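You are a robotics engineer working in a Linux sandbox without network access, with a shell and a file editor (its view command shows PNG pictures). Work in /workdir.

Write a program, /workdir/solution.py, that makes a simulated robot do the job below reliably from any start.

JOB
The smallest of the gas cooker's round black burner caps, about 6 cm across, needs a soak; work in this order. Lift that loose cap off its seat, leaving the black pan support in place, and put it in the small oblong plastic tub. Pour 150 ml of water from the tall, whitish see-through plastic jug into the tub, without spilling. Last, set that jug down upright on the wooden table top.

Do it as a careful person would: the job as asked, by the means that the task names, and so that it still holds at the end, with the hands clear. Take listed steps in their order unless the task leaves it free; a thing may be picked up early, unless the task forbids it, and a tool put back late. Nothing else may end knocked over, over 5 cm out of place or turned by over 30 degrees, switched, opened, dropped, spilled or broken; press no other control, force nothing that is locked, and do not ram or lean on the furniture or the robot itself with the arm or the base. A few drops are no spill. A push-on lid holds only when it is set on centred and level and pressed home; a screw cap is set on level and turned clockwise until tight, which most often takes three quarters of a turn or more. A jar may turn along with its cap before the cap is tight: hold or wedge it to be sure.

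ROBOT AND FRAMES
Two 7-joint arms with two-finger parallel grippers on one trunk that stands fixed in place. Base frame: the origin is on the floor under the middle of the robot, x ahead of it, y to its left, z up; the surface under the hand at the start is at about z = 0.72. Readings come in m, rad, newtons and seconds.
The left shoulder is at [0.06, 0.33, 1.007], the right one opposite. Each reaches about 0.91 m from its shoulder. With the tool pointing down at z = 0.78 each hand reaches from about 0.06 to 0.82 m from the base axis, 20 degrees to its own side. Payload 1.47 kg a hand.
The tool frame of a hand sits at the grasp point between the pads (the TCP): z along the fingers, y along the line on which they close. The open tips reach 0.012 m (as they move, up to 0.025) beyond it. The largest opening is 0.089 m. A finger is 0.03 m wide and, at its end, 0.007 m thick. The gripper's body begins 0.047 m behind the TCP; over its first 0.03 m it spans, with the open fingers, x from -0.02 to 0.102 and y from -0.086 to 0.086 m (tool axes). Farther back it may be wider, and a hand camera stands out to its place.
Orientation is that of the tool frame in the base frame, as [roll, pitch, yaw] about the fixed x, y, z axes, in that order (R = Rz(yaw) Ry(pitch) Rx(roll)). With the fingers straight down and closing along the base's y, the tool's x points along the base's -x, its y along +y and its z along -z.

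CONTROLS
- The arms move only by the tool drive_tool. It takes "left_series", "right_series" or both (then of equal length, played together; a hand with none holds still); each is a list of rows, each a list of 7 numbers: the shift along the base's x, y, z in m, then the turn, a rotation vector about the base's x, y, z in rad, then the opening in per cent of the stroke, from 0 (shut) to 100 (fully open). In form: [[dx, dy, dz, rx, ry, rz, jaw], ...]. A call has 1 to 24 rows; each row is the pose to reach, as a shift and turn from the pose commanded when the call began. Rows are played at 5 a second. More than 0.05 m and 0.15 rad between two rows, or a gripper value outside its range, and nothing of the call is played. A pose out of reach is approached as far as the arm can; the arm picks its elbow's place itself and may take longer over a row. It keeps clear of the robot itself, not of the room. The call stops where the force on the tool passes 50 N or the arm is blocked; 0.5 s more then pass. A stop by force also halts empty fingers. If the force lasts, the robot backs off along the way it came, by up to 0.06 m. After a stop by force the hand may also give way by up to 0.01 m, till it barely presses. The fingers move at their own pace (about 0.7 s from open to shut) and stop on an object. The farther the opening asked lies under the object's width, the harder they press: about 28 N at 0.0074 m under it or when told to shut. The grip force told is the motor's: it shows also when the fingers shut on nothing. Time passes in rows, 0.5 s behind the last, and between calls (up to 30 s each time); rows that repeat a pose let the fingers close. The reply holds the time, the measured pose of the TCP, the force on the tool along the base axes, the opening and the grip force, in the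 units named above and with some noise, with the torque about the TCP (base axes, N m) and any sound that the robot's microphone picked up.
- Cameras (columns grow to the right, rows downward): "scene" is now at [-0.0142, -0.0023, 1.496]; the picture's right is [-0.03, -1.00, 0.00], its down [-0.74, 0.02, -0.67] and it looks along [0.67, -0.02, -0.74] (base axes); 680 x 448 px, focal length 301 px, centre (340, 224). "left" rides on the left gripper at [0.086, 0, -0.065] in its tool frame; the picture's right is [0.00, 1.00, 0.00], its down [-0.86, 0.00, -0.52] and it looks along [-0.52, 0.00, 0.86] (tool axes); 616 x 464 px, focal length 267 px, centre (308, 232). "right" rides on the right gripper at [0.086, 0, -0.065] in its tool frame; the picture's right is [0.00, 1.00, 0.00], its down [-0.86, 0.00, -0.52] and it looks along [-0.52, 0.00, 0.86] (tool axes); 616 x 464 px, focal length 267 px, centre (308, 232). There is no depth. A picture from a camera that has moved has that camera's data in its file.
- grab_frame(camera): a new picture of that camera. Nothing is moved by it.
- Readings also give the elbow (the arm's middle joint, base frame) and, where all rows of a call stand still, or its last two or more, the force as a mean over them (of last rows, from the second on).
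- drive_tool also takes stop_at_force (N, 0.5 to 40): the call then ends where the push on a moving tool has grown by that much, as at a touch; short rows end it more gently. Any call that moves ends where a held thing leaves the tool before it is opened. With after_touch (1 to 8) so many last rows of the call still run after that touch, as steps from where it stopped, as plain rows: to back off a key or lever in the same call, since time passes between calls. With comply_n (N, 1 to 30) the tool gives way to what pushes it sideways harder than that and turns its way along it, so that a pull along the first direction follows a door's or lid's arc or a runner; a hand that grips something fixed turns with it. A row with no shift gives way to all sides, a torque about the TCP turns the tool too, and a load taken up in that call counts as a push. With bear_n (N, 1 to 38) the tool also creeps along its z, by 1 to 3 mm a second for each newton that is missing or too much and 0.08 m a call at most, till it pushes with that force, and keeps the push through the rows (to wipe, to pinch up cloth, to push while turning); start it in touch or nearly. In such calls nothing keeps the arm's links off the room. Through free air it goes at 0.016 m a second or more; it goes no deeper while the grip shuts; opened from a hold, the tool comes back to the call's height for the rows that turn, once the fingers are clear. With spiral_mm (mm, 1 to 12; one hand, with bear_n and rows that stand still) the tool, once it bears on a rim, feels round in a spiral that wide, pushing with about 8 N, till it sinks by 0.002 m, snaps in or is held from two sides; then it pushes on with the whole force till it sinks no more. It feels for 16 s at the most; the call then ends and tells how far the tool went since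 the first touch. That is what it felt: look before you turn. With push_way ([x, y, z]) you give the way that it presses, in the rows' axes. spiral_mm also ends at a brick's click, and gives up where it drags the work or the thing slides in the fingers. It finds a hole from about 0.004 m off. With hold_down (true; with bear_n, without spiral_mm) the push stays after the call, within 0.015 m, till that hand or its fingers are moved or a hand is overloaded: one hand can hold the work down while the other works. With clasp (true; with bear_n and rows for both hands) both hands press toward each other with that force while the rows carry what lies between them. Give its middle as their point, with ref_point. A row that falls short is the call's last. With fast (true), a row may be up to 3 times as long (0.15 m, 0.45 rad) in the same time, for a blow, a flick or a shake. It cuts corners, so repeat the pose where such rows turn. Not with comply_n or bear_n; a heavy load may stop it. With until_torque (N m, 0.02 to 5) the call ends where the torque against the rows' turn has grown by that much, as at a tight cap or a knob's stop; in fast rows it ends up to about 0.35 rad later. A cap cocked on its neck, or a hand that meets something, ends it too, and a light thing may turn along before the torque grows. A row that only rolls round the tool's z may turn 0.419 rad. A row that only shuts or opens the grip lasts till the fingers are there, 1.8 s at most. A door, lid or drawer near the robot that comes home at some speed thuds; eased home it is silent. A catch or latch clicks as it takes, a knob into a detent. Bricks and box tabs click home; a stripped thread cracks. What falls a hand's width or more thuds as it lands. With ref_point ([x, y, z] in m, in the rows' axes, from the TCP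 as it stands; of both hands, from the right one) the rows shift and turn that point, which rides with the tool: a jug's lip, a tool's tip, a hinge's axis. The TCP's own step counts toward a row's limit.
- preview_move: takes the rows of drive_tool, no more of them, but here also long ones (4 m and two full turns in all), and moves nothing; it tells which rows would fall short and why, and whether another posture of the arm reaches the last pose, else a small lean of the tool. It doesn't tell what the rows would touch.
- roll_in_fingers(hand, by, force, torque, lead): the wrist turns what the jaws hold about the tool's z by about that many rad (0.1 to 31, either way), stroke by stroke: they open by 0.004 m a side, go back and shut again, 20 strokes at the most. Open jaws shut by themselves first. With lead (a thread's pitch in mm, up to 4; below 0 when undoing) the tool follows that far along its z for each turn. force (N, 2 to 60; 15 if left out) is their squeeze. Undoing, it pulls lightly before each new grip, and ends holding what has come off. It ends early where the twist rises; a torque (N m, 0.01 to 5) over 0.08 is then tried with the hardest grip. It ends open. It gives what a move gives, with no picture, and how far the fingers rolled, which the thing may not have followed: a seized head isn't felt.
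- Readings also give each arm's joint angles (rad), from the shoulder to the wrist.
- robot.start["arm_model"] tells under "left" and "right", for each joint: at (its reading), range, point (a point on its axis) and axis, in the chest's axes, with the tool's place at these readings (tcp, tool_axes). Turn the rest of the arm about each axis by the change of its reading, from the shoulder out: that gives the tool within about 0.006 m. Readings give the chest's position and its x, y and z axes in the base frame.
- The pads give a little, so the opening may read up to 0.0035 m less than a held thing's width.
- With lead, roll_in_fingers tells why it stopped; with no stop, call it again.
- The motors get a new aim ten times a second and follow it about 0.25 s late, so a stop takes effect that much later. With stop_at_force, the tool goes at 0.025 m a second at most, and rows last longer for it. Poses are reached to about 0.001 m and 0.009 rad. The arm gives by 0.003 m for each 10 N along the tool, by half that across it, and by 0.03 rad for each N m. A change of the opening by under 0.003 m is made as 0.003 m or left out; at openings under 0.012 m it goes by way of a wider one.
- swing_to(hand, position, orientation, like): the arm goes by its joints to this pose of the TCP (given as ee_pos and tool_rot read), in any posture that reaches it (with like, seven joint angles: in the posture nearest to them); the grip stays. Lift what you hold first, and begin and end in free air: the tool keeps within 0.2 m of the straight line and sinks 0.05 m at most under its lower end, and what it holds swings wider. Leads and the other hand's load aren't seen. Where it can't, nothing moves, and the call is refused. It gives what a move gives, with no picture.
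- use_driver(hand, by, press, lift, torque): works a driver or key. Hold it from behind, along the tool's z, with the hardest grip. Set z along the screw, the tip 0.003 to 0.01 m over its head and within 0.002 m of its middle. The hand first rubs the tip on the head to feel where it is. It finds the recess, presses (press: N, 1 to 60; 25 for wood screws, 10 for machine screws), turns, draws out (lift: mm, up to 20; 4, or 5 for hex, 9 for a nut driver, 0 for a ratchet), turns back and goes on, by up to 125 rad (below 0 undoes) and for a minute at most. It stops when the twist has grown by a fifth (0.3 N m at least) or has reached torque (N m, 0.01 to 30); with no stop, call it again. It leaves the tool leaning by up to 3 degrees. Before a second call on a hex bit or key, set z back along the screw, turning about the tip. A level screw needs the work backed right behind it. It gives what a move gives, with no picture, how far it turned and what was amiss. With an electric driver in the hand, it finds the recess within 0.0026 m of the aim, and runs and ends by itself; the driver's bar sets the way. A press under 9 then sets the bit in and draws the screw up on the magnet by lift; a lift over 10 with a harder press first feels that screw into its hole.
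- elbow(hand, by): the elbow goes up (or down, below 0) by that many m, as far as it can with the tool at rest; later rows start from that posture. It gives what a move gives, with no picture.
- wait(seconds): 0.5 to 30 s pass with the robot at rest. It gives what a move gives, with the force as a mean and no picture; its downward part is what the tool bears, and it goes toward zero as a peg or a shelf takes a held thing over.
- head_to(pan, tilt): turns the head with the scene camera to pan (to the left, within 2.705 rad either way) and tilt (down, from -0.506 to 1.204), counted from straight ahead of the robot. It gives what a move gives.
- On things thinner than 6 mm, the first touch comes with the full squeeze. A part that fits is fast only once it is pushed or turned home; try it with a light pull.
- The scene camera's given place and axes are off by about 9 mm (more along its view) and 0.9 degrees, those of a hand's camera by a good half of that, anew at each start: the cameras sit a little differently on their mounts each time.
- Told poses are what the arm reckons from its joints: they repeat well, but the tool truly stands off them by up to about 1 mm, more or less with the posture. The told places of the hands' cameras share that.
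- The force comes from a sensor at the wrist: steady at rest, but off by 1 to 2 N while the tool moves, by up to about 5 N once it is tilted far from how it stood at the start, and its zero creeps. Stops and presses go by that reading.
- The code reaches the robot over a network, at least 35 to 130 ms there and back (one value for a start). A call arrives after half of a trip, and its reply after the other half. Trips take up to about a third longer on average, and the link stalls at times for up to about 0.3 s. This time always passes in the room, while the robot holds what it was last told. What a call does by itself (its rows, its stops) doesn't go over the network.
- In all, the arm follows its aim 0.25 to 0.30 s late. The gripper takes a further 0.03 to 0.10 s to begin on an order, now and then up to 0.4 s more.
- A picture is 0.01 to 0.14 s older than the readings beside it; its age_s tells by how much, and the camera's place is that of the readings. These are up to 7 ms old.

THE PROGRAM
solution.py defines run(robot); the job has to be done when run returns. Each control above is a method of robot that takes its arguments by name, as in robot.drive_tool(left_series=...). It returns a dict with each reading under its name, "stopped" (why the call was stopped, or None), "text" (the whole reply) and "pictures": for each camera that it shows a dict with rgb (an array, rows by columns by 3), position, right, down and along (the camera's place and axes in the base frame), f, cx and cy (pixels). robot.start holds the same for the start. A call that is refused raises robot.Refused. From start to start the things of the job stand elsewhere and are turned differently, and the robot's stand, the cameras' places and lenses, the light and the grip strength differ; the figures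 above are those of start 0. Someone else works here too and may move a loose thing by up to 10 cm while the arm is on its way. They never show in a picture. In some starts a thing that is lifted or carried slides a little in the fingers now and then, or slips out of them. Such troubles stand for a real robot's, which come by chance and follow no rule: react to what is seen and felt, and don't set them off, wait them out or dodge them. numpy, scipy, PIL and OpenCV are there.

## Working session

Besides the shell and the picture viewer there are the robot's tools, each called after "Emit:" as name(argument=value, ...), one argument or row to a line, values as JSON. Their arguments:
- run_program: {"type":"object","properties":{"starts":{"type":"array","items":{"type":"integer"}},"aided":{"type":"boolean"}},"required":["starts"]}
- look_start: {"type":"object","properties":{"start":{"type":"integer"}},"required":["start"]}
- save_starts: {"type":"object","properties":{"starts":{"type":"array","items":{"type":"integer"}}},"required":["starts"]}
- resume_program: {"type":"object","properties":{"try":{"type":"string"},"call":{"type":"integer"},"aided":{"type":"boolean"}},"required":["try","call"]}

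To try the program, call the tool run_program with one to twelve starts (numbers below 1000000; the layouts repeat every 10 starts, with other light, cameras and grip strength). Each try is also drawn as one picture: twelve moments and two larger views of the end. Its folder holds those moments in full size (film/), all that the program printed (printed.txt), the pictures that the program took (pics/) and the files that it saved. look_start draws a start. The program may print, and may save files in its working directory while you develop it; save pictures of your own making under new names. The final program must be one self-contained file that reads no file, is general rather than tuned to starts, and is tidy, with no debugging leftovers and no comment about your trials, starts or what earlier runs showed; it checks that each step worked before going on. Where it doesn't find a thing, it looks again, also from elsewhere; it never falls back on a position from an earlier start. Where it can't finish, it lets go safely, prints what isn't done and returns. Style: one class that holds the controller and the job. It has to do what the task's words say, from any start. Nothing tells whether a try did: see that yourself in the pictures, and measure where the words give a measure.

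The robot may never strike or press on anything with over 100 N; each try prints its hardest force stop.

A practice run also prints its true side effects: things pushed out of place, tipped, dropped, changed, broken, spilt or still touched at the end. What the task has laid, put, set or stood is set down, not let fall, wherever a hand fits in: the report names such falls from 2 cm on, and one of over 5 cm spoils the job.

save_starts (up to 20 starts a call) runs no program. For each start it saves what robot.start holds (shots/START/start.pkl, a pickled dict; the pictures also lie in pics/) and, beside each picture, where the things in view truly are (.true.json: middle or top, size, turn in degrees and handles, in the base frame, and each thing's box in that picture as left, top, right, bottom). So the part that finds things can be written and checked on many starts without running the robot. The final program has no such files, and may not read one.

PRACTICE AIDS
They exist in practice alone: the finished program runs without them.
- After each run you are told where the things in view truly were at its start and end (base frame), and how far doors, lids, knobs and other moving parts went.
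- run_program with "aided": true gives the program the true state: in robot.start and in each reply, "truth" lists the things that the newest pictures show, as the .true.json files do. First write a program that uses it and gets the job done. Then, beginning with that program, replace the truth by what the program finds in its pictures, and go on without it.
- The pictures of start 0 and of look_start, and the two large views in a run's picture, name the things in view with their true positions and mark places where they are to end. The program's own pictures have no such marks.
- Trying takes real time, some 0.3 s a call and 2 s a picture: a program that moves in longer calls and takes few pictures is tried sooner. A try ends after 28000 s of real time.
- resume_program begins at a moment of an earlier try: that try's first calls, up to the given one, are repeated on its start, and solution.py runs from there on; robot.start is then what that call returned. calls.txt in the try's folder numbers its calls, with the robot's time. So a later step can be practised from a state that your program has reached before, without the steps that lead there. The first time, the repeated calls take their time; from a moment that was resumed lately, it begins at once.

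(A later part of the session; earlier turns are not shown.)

Emit:
run_program(
  starts=[1010,1011,1012,1013,1014,1015,1016,1017,1018,1019],
  aided=false,
)

```text
start 1010: the program ran to its end; ended at 148 s after 114 calls; force stops 0; side effects: none; picture: runs/033_start1010/film.png
truly, at the start (base frame, m): small burner cap middle [0.701, -0.112, 0.83], turned 180.0 degrees; clear plastic tub middle [0.382, 0.004, 0.741], turned 163.0 degrees; plastic jug middle [0.62, 0.027, 0.937], turned -4.0 degrees; front right ring knob middle [0.567, -0.16, 0.767], turned to 0.0 degrees (shut 0.0, open 160.0); back right ring knob middle [0.567, -0.05, 0.767], turned to 0.0 degrees (shut 0.0, open 160.0); front left ring knob middle [0.567, 0.195, 0.767], turned to 0.0 degrees (shut 0.0, open 160.0); back left ring knob middle [0.567, 0.085, 0.767], turned to 0.0 degrees (shut 0.0, open 160.0)
truly, at the end (base frame, m): clear plastic tub middle [0.382, 0.004, 0.741], turned 163.0 degrees; plastic jug middle [0.439, 0.189, 0.826], turned -9.0 degrees; milk jug middle [0.565, 0.635, 0.77], turned -80.0 degrees; front right ring knob middle [0.567, -0.16, 0.767], turned to 0.0 degrees (shut 0.0, open 160.0); bowl of boiled managu middle [0.655, 0.45, 0.76], turned 180.0 degrees; right table drawer middle [0.434, 0.48, 0.616], slid to -0.0 (shut 0.0, open 0.32); oven mitt middle [0.655, -0.677, 0.954]; front left ring knob middle [0.567, 0.195, 0.767], turned to 0.0 degrees (shut 0.0, open 160.0); salt dish middle [0.685, 0.63, 0.743], turned 180.0 degrees
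truly, parts that move: front right ring knob turns from 0 (shut) to 160 (open) degrees: 0 at the start, 0 to 0 on the way, 0 at the end; back right ring knob turns from 0 (shut) to 160 (open) degrees: 0 at the start, 0 to 0 on the way, 0 at the end; front left ring knob turns from 0 (shut) to 160 (open) degrees: 0 at the start, 0 to 0 on the way, 0 at the end; back left ring knob turns from 0 (shut) to 160 (open) degrees: 0 at the start, 0 to 0 on the way, 0 at the end; right table drawer slides from 0 (shut) to 320 (open) mm: -0 at the start, -0 to -0 on the way, -0 at the end
Done: the cap soaks in 147 ml and the jug stands on the table.

start 1011: the program ran to its end; ended at 149 s after 113 calls; force stops 0; side effects: none; picture: runs/033_start1011/film.png
truly, at the start (base frame, m): small burner cap middle [0.701, -0.062, 0.83], turned 180.0 degrees; clear plastic tub middle [0.285, 0.04, 0.741], turned -142.0 degrees; plastic jug middle [0.62, 0.077, 0.937], turned -4.0 degrees; front right ring knob middle [0.567, -0.11, 0.767], turned to 0.0 degrees (shut 0.0, open 160.0); back right ring knob middle [0.567, 0.0, 0.767], turned to 0.0 degrees (shut 0.0, open 160.0); back left ring knob middle [0.567, 0.135, 0.767], turned to 0.0 degrees (shut 0.0, open 160.0); front left ring knob middle [0.567, 0.245, 0.767], turned to 0.0 degrees (shut 0.0, open 160.0); large burner cap middle [0.708, 0.201, 0.83], turned -180.0 degrees
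truly, at the end (base frame, m): clear plastic tub middle [0.285, 0.04, 0.741], turned -142.0 degrees; plastic jug middle [0.444, 0.137, 0.826], turned -19.0 degrees; milk jug middle [0.565, 0.685, 0.77], turned -80.0 degrees; bowl of boiled managu middle [0.655, 0.5, 0.76], turned 180.0 degrees; oven mitt middle [0.656, -0.627, 0.954]; front left ring knob middle [0.567, 0.245, 0.767], turned to 0.0 degrees (shut 0.0, open 160.0); front right ring knob middle [0.567, -0.11, 0.767], turned to 0.0 degrees (shut 0.0, open 160.0); right table drawer middle [0.434, 0.53, 0.616], slid to -0.0 (shut 0.0, open 0.32)
truly, parts that move: front right ring knob turns from 0 (shut) to 160 (open) degrees: 0 at the start, 0 to 0 on the way, 0 at the end; back right ring knob turns from 0 (shut) to 160 (open) degrees: 0 at the start, 0 to 0 on the way, 0 at the end; back left ring knob turns from 0 (shut) to 160 (open) degrees: 0 at the start, 0 to 0 on the way, 0 at the end; front left ring knob turns from 0 (shut) to 160 (open) degrees: 0 at the start, 0 to 0 on the way, 0 at the end; right table drawer slides from 0 (shut) to 320 (open) mm: -0 at the start, -0 to -0 on the way, -0 at the end
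Done: the cap soaks in 147 ml and the jug stands on the table.

start 1012: the program ran to its end; ended at 514 s after 368 calls; force stops 0; side effects: none; picture: runs/033_start1012/film.png
truly, at the start (base frame, m): small burner cap middle [0.701, -0.012, 0.83], turned 180.0 degrees; clear plastic tub middle [0.447, 0.44, 0.741], turned -34.0 degrees; plastic jug middle [0.62, 0.127, 0.937], turned -4.0 degrees; oven mitt middle [0.655, -0.577, 0.954]
truly, at the end (base frame, m): clear plastic tub middle [0.448, 0.44, 0.741], turned -34.0 degrees; plastic jug middle [0.425, 0.125, 0.826], turned -23.0 degrees; oven mitt middle [0.655, -0.577, 0.954]; front left ring knob middle [0.567, 0.295, 0.767], turned to 0.0 degrees (shut 0.0, open 160.0); bowl of boiled managu middle [0.655, 0.55, 0.76], turned 180.0 degrees; milk jug middle [0.565, 0.735, 0.77], turned -80.0 degrees; right table drawer middle [0.434, 0.58, 0.616], slid to -0.0 (shut 0.0, open 0.32); back left ring knob middle [0.567, 0.185, 0.767], turned to 0.0 degrees (shut 0.0, open 160.0); front right ring knob middle [0.567, -0.06, 0.767], turned to 0.0 degrees (shut 0.0, open 160.0)
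truly, parts that move: front left ring knob turns from 0 (shut) to 160 (open) degrees: 0 at the start, 0 to 0 on the way, 0 at the end; back left ring knob turns from 0 (shut) to 160 (open) degrees: 0 at the start, 0 to 0 on the way, 0 at the end; front right ring knob turns from 0 (shut) to 160 (open) degrees: 0 at the start, 0 to 0 on the way, 0 at the end; right table drawer slides from 0 (shut) to 320 (open) mm: -0 at the start, -0 to -0 on the way, -0 at the end; back right ring knob turns from 0 (shut) to 160 (open) degrees: 0 at the start, 0 to 0 on the way, 0 at the end
Trouble in putting the cap in the tub: the right wrist was stopped: stopped in row 7 (right hand): the held thing left the tool; the commanded pose is now the measured one
Trouble in putting the cap in the tub: the left wrist was stopped: stopped in row 6 (left hand): the held thing left the tool; the commanded pose is now the measured one
Trouble in putting the cap in the tub: the left arm was stopped: stopped in row 8 (left hand): the held thing left the tool; the commanded pose is now the measured one
Trouble in putting the cap in the tub: the left arm was stopped: stopped in row 7 (left hand): the held thing left the tool; the commanded pose is now the measured one
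Trouble in putting the cap in the tub: the left wrist was stopped: stopped in row 8 (left hand): the held thing left the tool; the commanded pose is now the measured one
Trouble in pouring 150 ml into the tub: the handle has slid in the fingers
Trouble in pouring 150 ml into the tub: the handle has slid in the fingers
Done: the cap soaks in 146 ml and the jug stands on the table.

start 1013: the program ran to its end; ended at 153 s after 133 calls; force stops 0; side effects: none; picture: runs/033_start1013/film.png
truly, at the start (base frame, m): small burner cap middle [0.701, -0.062, 0.83], turned 180.0 degrees; clear plastic tub middle [0.366, 0.089, 0.741], turned -56.0 degrees; plastic jug middle [0.62, 0.077, 0.937], turned -4.0 degrees; front right ring knob middle [0.567, -0.11, 0.767], turned to 0.0 degrees (shut 0.0, open 160.0); back right ring knob middle [0.567, 0.0, 0.767], turned to 0.0 degrees (shut 0.0, open 160.0)
truly, at the end (base frame, m): clear plastic tub middle [0.366, 0.089, 0.741], turned -56.0 degrees; plastic jug middle [0.444, 0.264, 0.826], turned -9.0 degrees; milk jug middle [0.565, 0.685, 0.77], turned -80.0 degrees; bowl of boiled managu middle [0.655, 0.5, 0.76], turned 180.0 degrees; oven mitt middle [0.655, -0.627, 0.954]; front left ring knob middle [0.567, 0.245, 0.767], turned to 0.0 degrees (shut 0.0, open 160.0); front right ring knob middle [0.567, -0.11, 0.767], turned to 0.0 degrees (shut 0.0, open 160.0); right table drawer middle [0.434, 0.53, 0.616], slid to -0.0 (shut 0.0, open 0.32)
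truly, parts that move: front right ring knob turns from 0 (shut) to 160 (open) degrees: 0 at the start, 0 to 0 on the way, 0 at the end; back right ring knob turns from 0 (shut) to 160 (open) degrees: 0 at the start, 0 to 0 on the way, 0 at the end; front left ring knob turns from 0 (shut) to 160 (open) degrees: 0 at the start, 0 to 0 on the way, 0 at the end; right table drawer slides from 0 (shut) to 320 (open) mm: -0 at the start, -0 to -0 on the way, -0 at the end; back left ring knob turns from 0 (shut) to 160 (open) degrees: 0 at the start, 0 to 0 on the way, 0 at the end
Done: the cap soaks in 149 ml and the jug stands on the table.

start 1014: the program ran to its end; ended at 166 s after 125 calls; force stops 0; side effects: none; picture: runs/033_start1014/film.png
truly, at the start (base frame, m): small burner cap middle [0.701, -0.062, 0.83], turned 180.0 degrees; clear plastic tub middle [0.468, 0.169, 0.741], turned 161.0 degrees; plastic jug middle [0.62, 0.077, 0.937], turned -4.0 degrees; oven mitt middle [0.655, -0.627, 0.954]; purple basin middle [0.724, -0.803, 0.993], turned 180.0 degrees
truly, at the end (base frame, m): clear plastic tub middle [0.468, 0.169, 0.741], turned 161.0 degrees; plastic jug middle [0.365, 0.005, 0.826], turned -29.0 degrees; milk jug middle [0.565, 0.685, 0.77], turned -80.0 degrees; bowl of boiled managu middle [0.655, 0.5, 0.76], turned 180.0 degrees; oven mitt middle [0.655, -0.627, 0.954]; front left ring knob middle [0.567, 0.245, 0.767], turned to 0.0 degrees (shut 0.0, open 160.0); front right ring knob middle [0.567, -0.11, 0.767], turned to 0.0 degrees (shut 0.0, open 160.0); right table drawer middle [0.434, 0.53, 0.616], slid to -0.0 (shut 0.0, open 0.32)
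truly, parts that move: front left ring knob turns from 0 (shut) to 160 (open) degrees: 0 at the start, 0 to 0 on the way, 0 at the end; right table drawer slides from 0 (shut) to 320 (open) mm: -0 at the start, -0 to -0 on the way, -0 at the end; front right ring knob turns from 0 (shut) to 160 (open) degrees: 0 at the start, 0 to 0 on the way, 0 at the end; back right ring knob turns from 0 (shut) to 160 (open) degrees: 0 at the start, 0 to 0 on the way, 0 at the end; back left ring knob turns from 0 (shut) to 160 (open) degrees: 0 at the start, 0 to 0 on the way, 0 at the end
Done: the cap soaks in 150 ml and the jug stands on the table.

start 1015: the program ran to its end; ended at 154 s after 122 calls; force stops 0; side effects: none; picture: runs/033_start1015/film.png
truly, at the start (base frame, m): small burner cap middle [0.701, -0.062, 0.83], turned 180.0 degrees; clear plastic tub middle [0.273, -0.133, 0.741], turned -26.0 degrees; plastic jug middle [0.62, 0.077, 0.937], turned -4.0 degrees; back left ring knob middle [0.567, 0.135, 0.767], turned to 0.0 degrees (shut 0.0, open 160.0); back right ring knob middle [0.567, 0.0, 0.767], turned to 0.0 degrees (shut 0.0, open 160.0); front left ring knob middle [0.567, 0.245, 0.767], turned to 0.0 degrees (shut 0.0, open 160.0)
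truly, at the end (base frame, m): clear plastic tub middle [0.274, -0.133, 0.741], turned -26.0 degrees; plastic jug middle [0.423, 0.125, 0.826], turned -19.0 degrees; milk jug middle [0.565, 0.685, 0.77], turned -80.0 degrees; bowl of boiled managu middle [0.655, 0.5, 0.76], turned 180.0 degrees; oven mitt middle [0.655, -0.627, 0.954]; front left ring knob middle [0.567, 0.245, 0.767], turned to 0.0 degrees (shut 0.0, open 160.0); front right ring knob middle [0.567, -0.11, 0.767], turned to 0.0 degrees (shut 0.0, open 160.0); right table drawer middle [0.434, 0.53, 0.616], slid to -0.0 (shut 0.0, open 0.32)
truly, parts that move: back left ring knob turns from 0 (shut) to 160 (open) degrees: 0 at the start, 0 to 0 on the way, 0 at the end; back right ring knob turns from 0 (shut) to 160 (open) degrees: 0 at the start, 0 to 0 on the way, 0 at the end; front left ring knob turns from 0 (shut) to 160 (open) degrees: 0 at the start, 0 to 0 on the way, 0 at the end; right table drawer slides from 0 (shut) to 320 (open) mm: -0 at the start, -0 to -0 on the way, -0 at the end; front right ring knob turns from 0 (shut) to 160 (open) degrees: 0 at the start, 0 to 0 on the way, 0 at the end
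Done: the cap soaks in 150 ml and the jug stands on the table.

start 1016: the program ran to its end; ended at 142 s after 112 calls; force stops 0; side effects: none; picture: runs/033_start1016/film.png
truly, at the start (base frame, m): small burner cap middle [0.751, -0.062, 0.83], turned 180.0 degrees; clear plastic tub middle [0.494, 0.083, 0.741], turned 45.0 degrees; plastic jug middle [0.67, 0.077, 0.937], turned -4.0 degrees; front right ring knob middle [0.617, -0.11, 0.767], turned to 0.0 degrees (shut 0.0, open 160.0); back right ring knob middle [0.617, 0.0, 0.767], turned to 0.0 degrees (shut 0.0, open 160.0); back left ring knob middle [0.617, 0.135, 0.767], turned to 0.0 degrees (shut 0.0, open 160.0); front left ring knob middle [0.617, 0.245, 0.767], turned to 0.0 degrees (shut 0.0, open 160.0)
truly, at the end (base frame, m): clear plastic tub middle [0.494, 0.083, 0.741], turned 45.0 degrees; plastic jug middle [0.332, 0.222, 0.826], turned -40.0 degrees; milk jug middle [0.615, 0.685, 0.77], turned -80.0 degrees; bowl of boiled managu middle [0.705, 0.5, 0.76], turned 180.0 degrees; right table drawer middle [0.484, 0.53, 0.616], slid to -0.0 (shut 0.0, open 0.32); front left ring knob middle [0.617, 0.245, 0.767], turned to 0.0 degrees (shut 0.0, open 160.0); oven mitt middle [0.705, -0.627, 0.954]; front right ring knob middle [0.617, -0.11, 0.767], turned to 0.0 degrees (shut 0.0, open 160.0)
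truly, parts that move: front right ring knob turns from 0 (shut) to 160 (open) degrees: 0 at the start, 0 to 0 on the way, 0 at the end; back right ring knob turns from 0 (shut) to 160 (open) degrees: 0 at the start, 0 to 0 on the way, 0 at the end; back left ring knob turns from 0 (shut) to 160 (open) degrees: 0 at the start, 0 to 0 on the way, 0 at the end; front left ring knob turns from 0 (shut) to 160 (open) degrees: 0 at the start, 0 to 0 on the way, 0 at the end; right table drawer slides from 0 (shut) to 320 (open) mm: -0 at the start, -0 to -0 on the way, -0 at the end
Done: the cap soaks in 147 ml and the jug stands on the table.

start 1017: the program ran to its end; ended at 143 s after 115 calls; force stops 0; side effects: none; picture: runs/033_start1017/film.png
truly, at the start (base frame, m): small burner cap middle [0.701, -0.112, 0.83], turned 180.0 degrees; clear plastic tub middle [0.477, 0.024, 0.741], turned -122.0 degrees; plastic jug middle [0.62, 0.027, 0.937], turned -4.0 degrees; oven mitt middle [0.656, -0.677, 0.954]; back left ring knob middle [0.567, 0.085, 0.767], turned to 0.0 degrees (shut 0.0, open 160.0); front left ring knob middle [0.567, 0.195, 0.767], turned to 0.0 degrees (shut 0.0, open 160.0); back right ring knob middle [0.567, -0.05, 0.767], turned to 0.0 degrees (shut 0.0, open 160.0); large burner cap middle [0.708, 0.151, 0.83], turned -180.0 degrees
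truly, at the end (base frame, m): clear plastic tub middle [0.477, 0.024, 0.741], turned -122.0 degrees; plastic jug middle [0.4, 0.218, 0.826], turned -19.0 degrees; milk jug middle [0.565, 0.635, 0.77], turned -80.0 degrees; front right ring knob middle [0.567, -0.16, 0.767], turned to 0.0 degrees (shut 0.0, open 160.0); bowl of boiled managu middle [0.655, 0.45, 0.76], turned 180.0 degrees; right table drawer middle [0.434, 0.48, 0.616], slid to -0.0 (shut 0.0, open 0.32); oven mitt middle [0.656, -0.677, 0.954]; front left ring knob middle [0.567, 0.195, 0.767], turned to 0.0 degrees (shut 0.0, open 160.0); salt dish middle [0.685, 0.63, 0.743], turned 180.0 degrees
truly, parts that move: back left ring knob turns from 0 (shut) to 160 (open) degrees: 0 at the start, 0 to 0 on the way, 0 at the end; front left ring knob turns from 0 (shut) to 160 (open) degrees: 0 at the start, 0 to 0 on the way, 0 at the end; back right ring knob turns from 0 (shut) to 160 (open) degrees: 0 at the start, 0 to 0 on the way, 0 at the end; right table drawer slides from 0 (shut) to 320 (open) mm: -0 at the start, -0 to -0 on the way, -0 at the end; front right ring knob turns from 0 (shut) to 160 (open) degrees: 0 at the start, 0 to 0 on the way, 0 at the end
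Done: the cap soaks in 150 ml and the jug stands on the table.

start 1018: the program ran to its end; ended at 142 s after 113 calls; force stops 0; side effects: none; picture: runs/033_start1018/film.png
truly, at the start (base frame, m): small burner cap middle [0.701, -0.062, 0.83], turned 180.0 degrees; clear plastic tub middle [0.378, -0.048, 0.741], turned 116.0 degrees; plastic jug middle [0.62, 0.077, 0.937], turned -4.0 degrees; front right ring knob middle [0.567, -0.11, 0.767], turned to 0.0 degrees (shut 0.0, open 160.0); back right ring knob middle [0.567, 0.0, 0.767], turned to 0.0 degrees (shut 0.0, open 160.0); back left ring knob middle [0.567, 0.135, 0.767], turned to 0.0 degrees (shut 0.0, open 160.0)
truly, at the end (base frame, m): clear plastic tub middle [0.379, -0.048, 0.741], turned 116.0 degrees; plastic jug middle [0.433, 0.141, 0.826], turned -20.0 degrees; milk jug middle [0.565, 0.685, 0.77], turned -80.0 degrees; bowl of boiled managu middle [0.655, 0.5, 0.76], turned 180.0 degrees; oven mitt middle [0.655, -0.627, 0.954]; front left ring knob middle [0.567, 0.245, 0.767], turned to 0.0 degrees (shut 0.0, open 160.0); front right ring knob middle [0.567, -0.11, 0.767], turned to 0.0 degrees (shut 0.0, open 160.0); right table drawer middle [0.434, 0.53, 0.616], slid to -0.0 (shut 0.0, open 0.32)
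truly, parts that move: front right ring knob turns from 0 (shut) to 160 (open) degrees: 0 at the start, 0 to 0 on the way, 0 at the end; back right ring knob turns from 0 (shut) to 160 (open) degrees: 0 at the start, 0 to 0 on the way, 0 at the end; back left ring knob turns from 0 (shut) to 160 (open) degrees: 0 at the start, 0 to 0 on the way, 0 at the end; front left ring knob turns from 0 (shut) to 160 (open) degrees: 0 at the start, 0 to 0 on the way, 0 at the end; right table drawer slides from 0 (shut) to 320 (open) mm: -0 at the start, -0 to -0 on the way, -0 at the end
Done: the cap soaks in 146 ml and the jug stands on the table.

start 1019: the program ran to its end; ended at 170 s after 133 calls; force stops 0; side effects: none; picture: runs/033_start1019/film.png
truly, at the start (base frame, m): small burner cap middle [0.701, -0.112, 0.83], turned 180.0 degrees; clear plastic tub middle [0.493, 0.039, 0.741], turned 177.0 degrees; plastic jug middle [0.62, 0.027, 0.937], turned -4.0 degrees; oven mitt middle [0.655, -0.677, 0.954]; front left ring knob middle [0.567, 0.195, 0.767], turned to 0.0 degrees (shut 0.0, open 160.0)
truly, at the end (base frame, m): clear plastic tub middle [0.493, 0.038, 0.741], turned 177.0 degrees; plastic jug middle [0.36, 0.205, 0.826], turned -30.0 degrees; milk jug middle [0.565, 0.635, 0.77], turned -80.0 degrees; front right ring knob middle [0.567, -0.16, 0.767], turned to 0.0 degrees (shut 0.0, open 160.0); bowl of boiled managu middle [0.655, 0.45, 0.76], turned 180.0 degrees; right table drawer middle [0.434, 0.48, 0.616], slid to -0.0 (shut 0.0, open 0.32); oven mitt middle [0.655, -0.677, 0.954]; front left ring knob middle [0.567, 0.195, 0.767], turned to 0.0 degrees (shut 0.0, open 160.0); salt dish middle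 [0.685, 0.63, 0.743], turned 180.0 degrees
truly, parts that move: front left ring knob turns from 0 (shut) to 160 (open) degrees: 0 at the start, 0 to 0 on the way, 0 at the end; right table drawer slides from 0 (shut) to 320 (open) mm: -0 at the start, -0 to -0 on the way, -0 at the end; front right ring knob turns from 0 (shut) to 160 (open) degrees: 0 at the start, 0 to 0 on the way, 0 at the end; back right ring knob turns from 0 (shut) to 160 (open) degrees: 0 at the start, 0 to 0 on the way, 0 at the end; back left ring knob turns from 0 (shut) to 160 (open) degrees: 0 at the start, 0 to 0 on the way, 0 at the end
Done: the cap soaks in 149 ml and the jug stands on the table.
```

```bash
cd /workdir; python3 - <<'E'
import glob,cv2,numpy as np
ims=[]
for k in range(1010,1020):
    f=sorted(glob.glob('runs/033_start%d/film/*.png'%k))[-1]
    im=cv2.imread(f)[60:360,100:520].copy()
    cv2.putText(im,str(k),(5,22),0,0.7,(0,255,255),2); ims.append(im)
ims+= [np.zeros_like(ims[0])]*2
cv2.imwrite('/tmp/ends.png',np.vstack([np.hstack(ims[i:i+4]) for i in (0,4,8)]))
E
cmp solution.py dev/core.py && echo same
```

```text
same
```

View /tmp/ends.png

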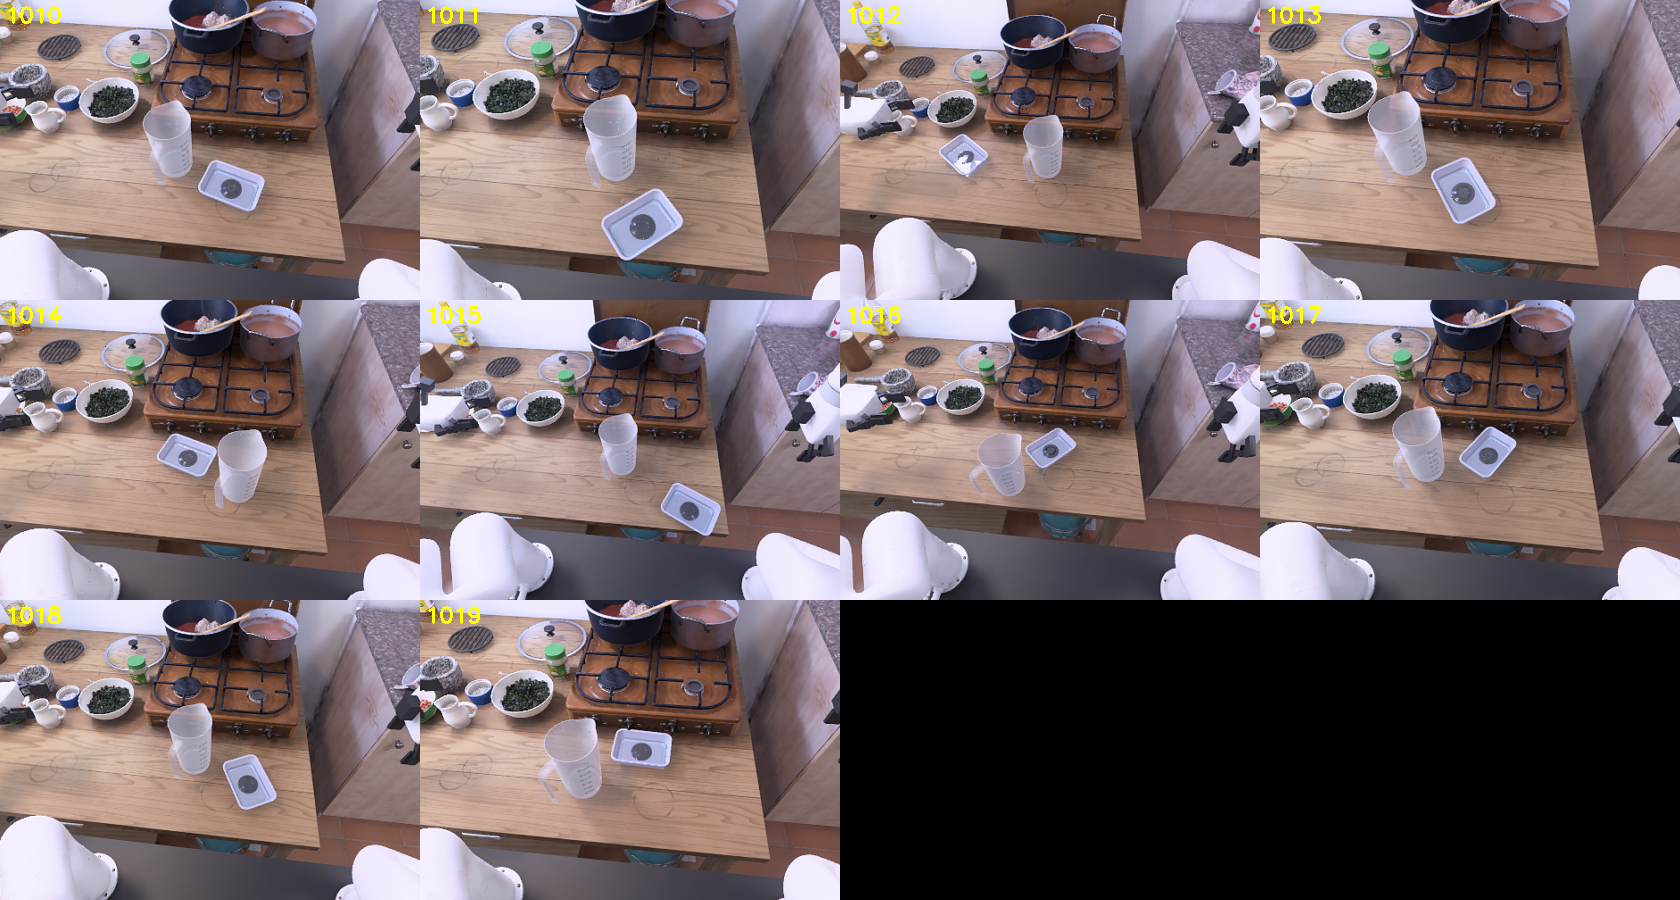

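View /workdir/runs/033_start1012/film.png

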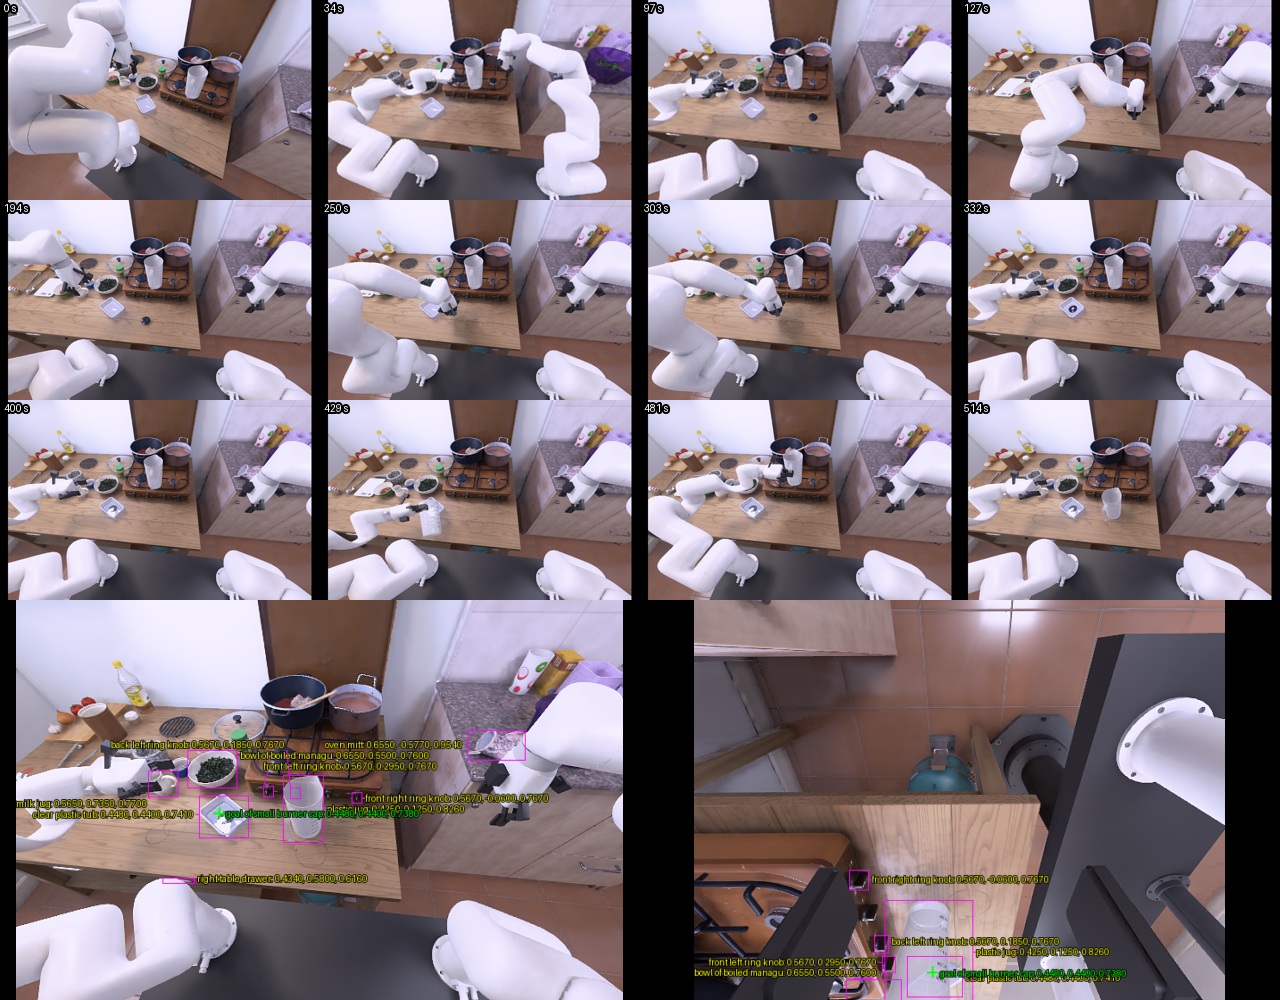

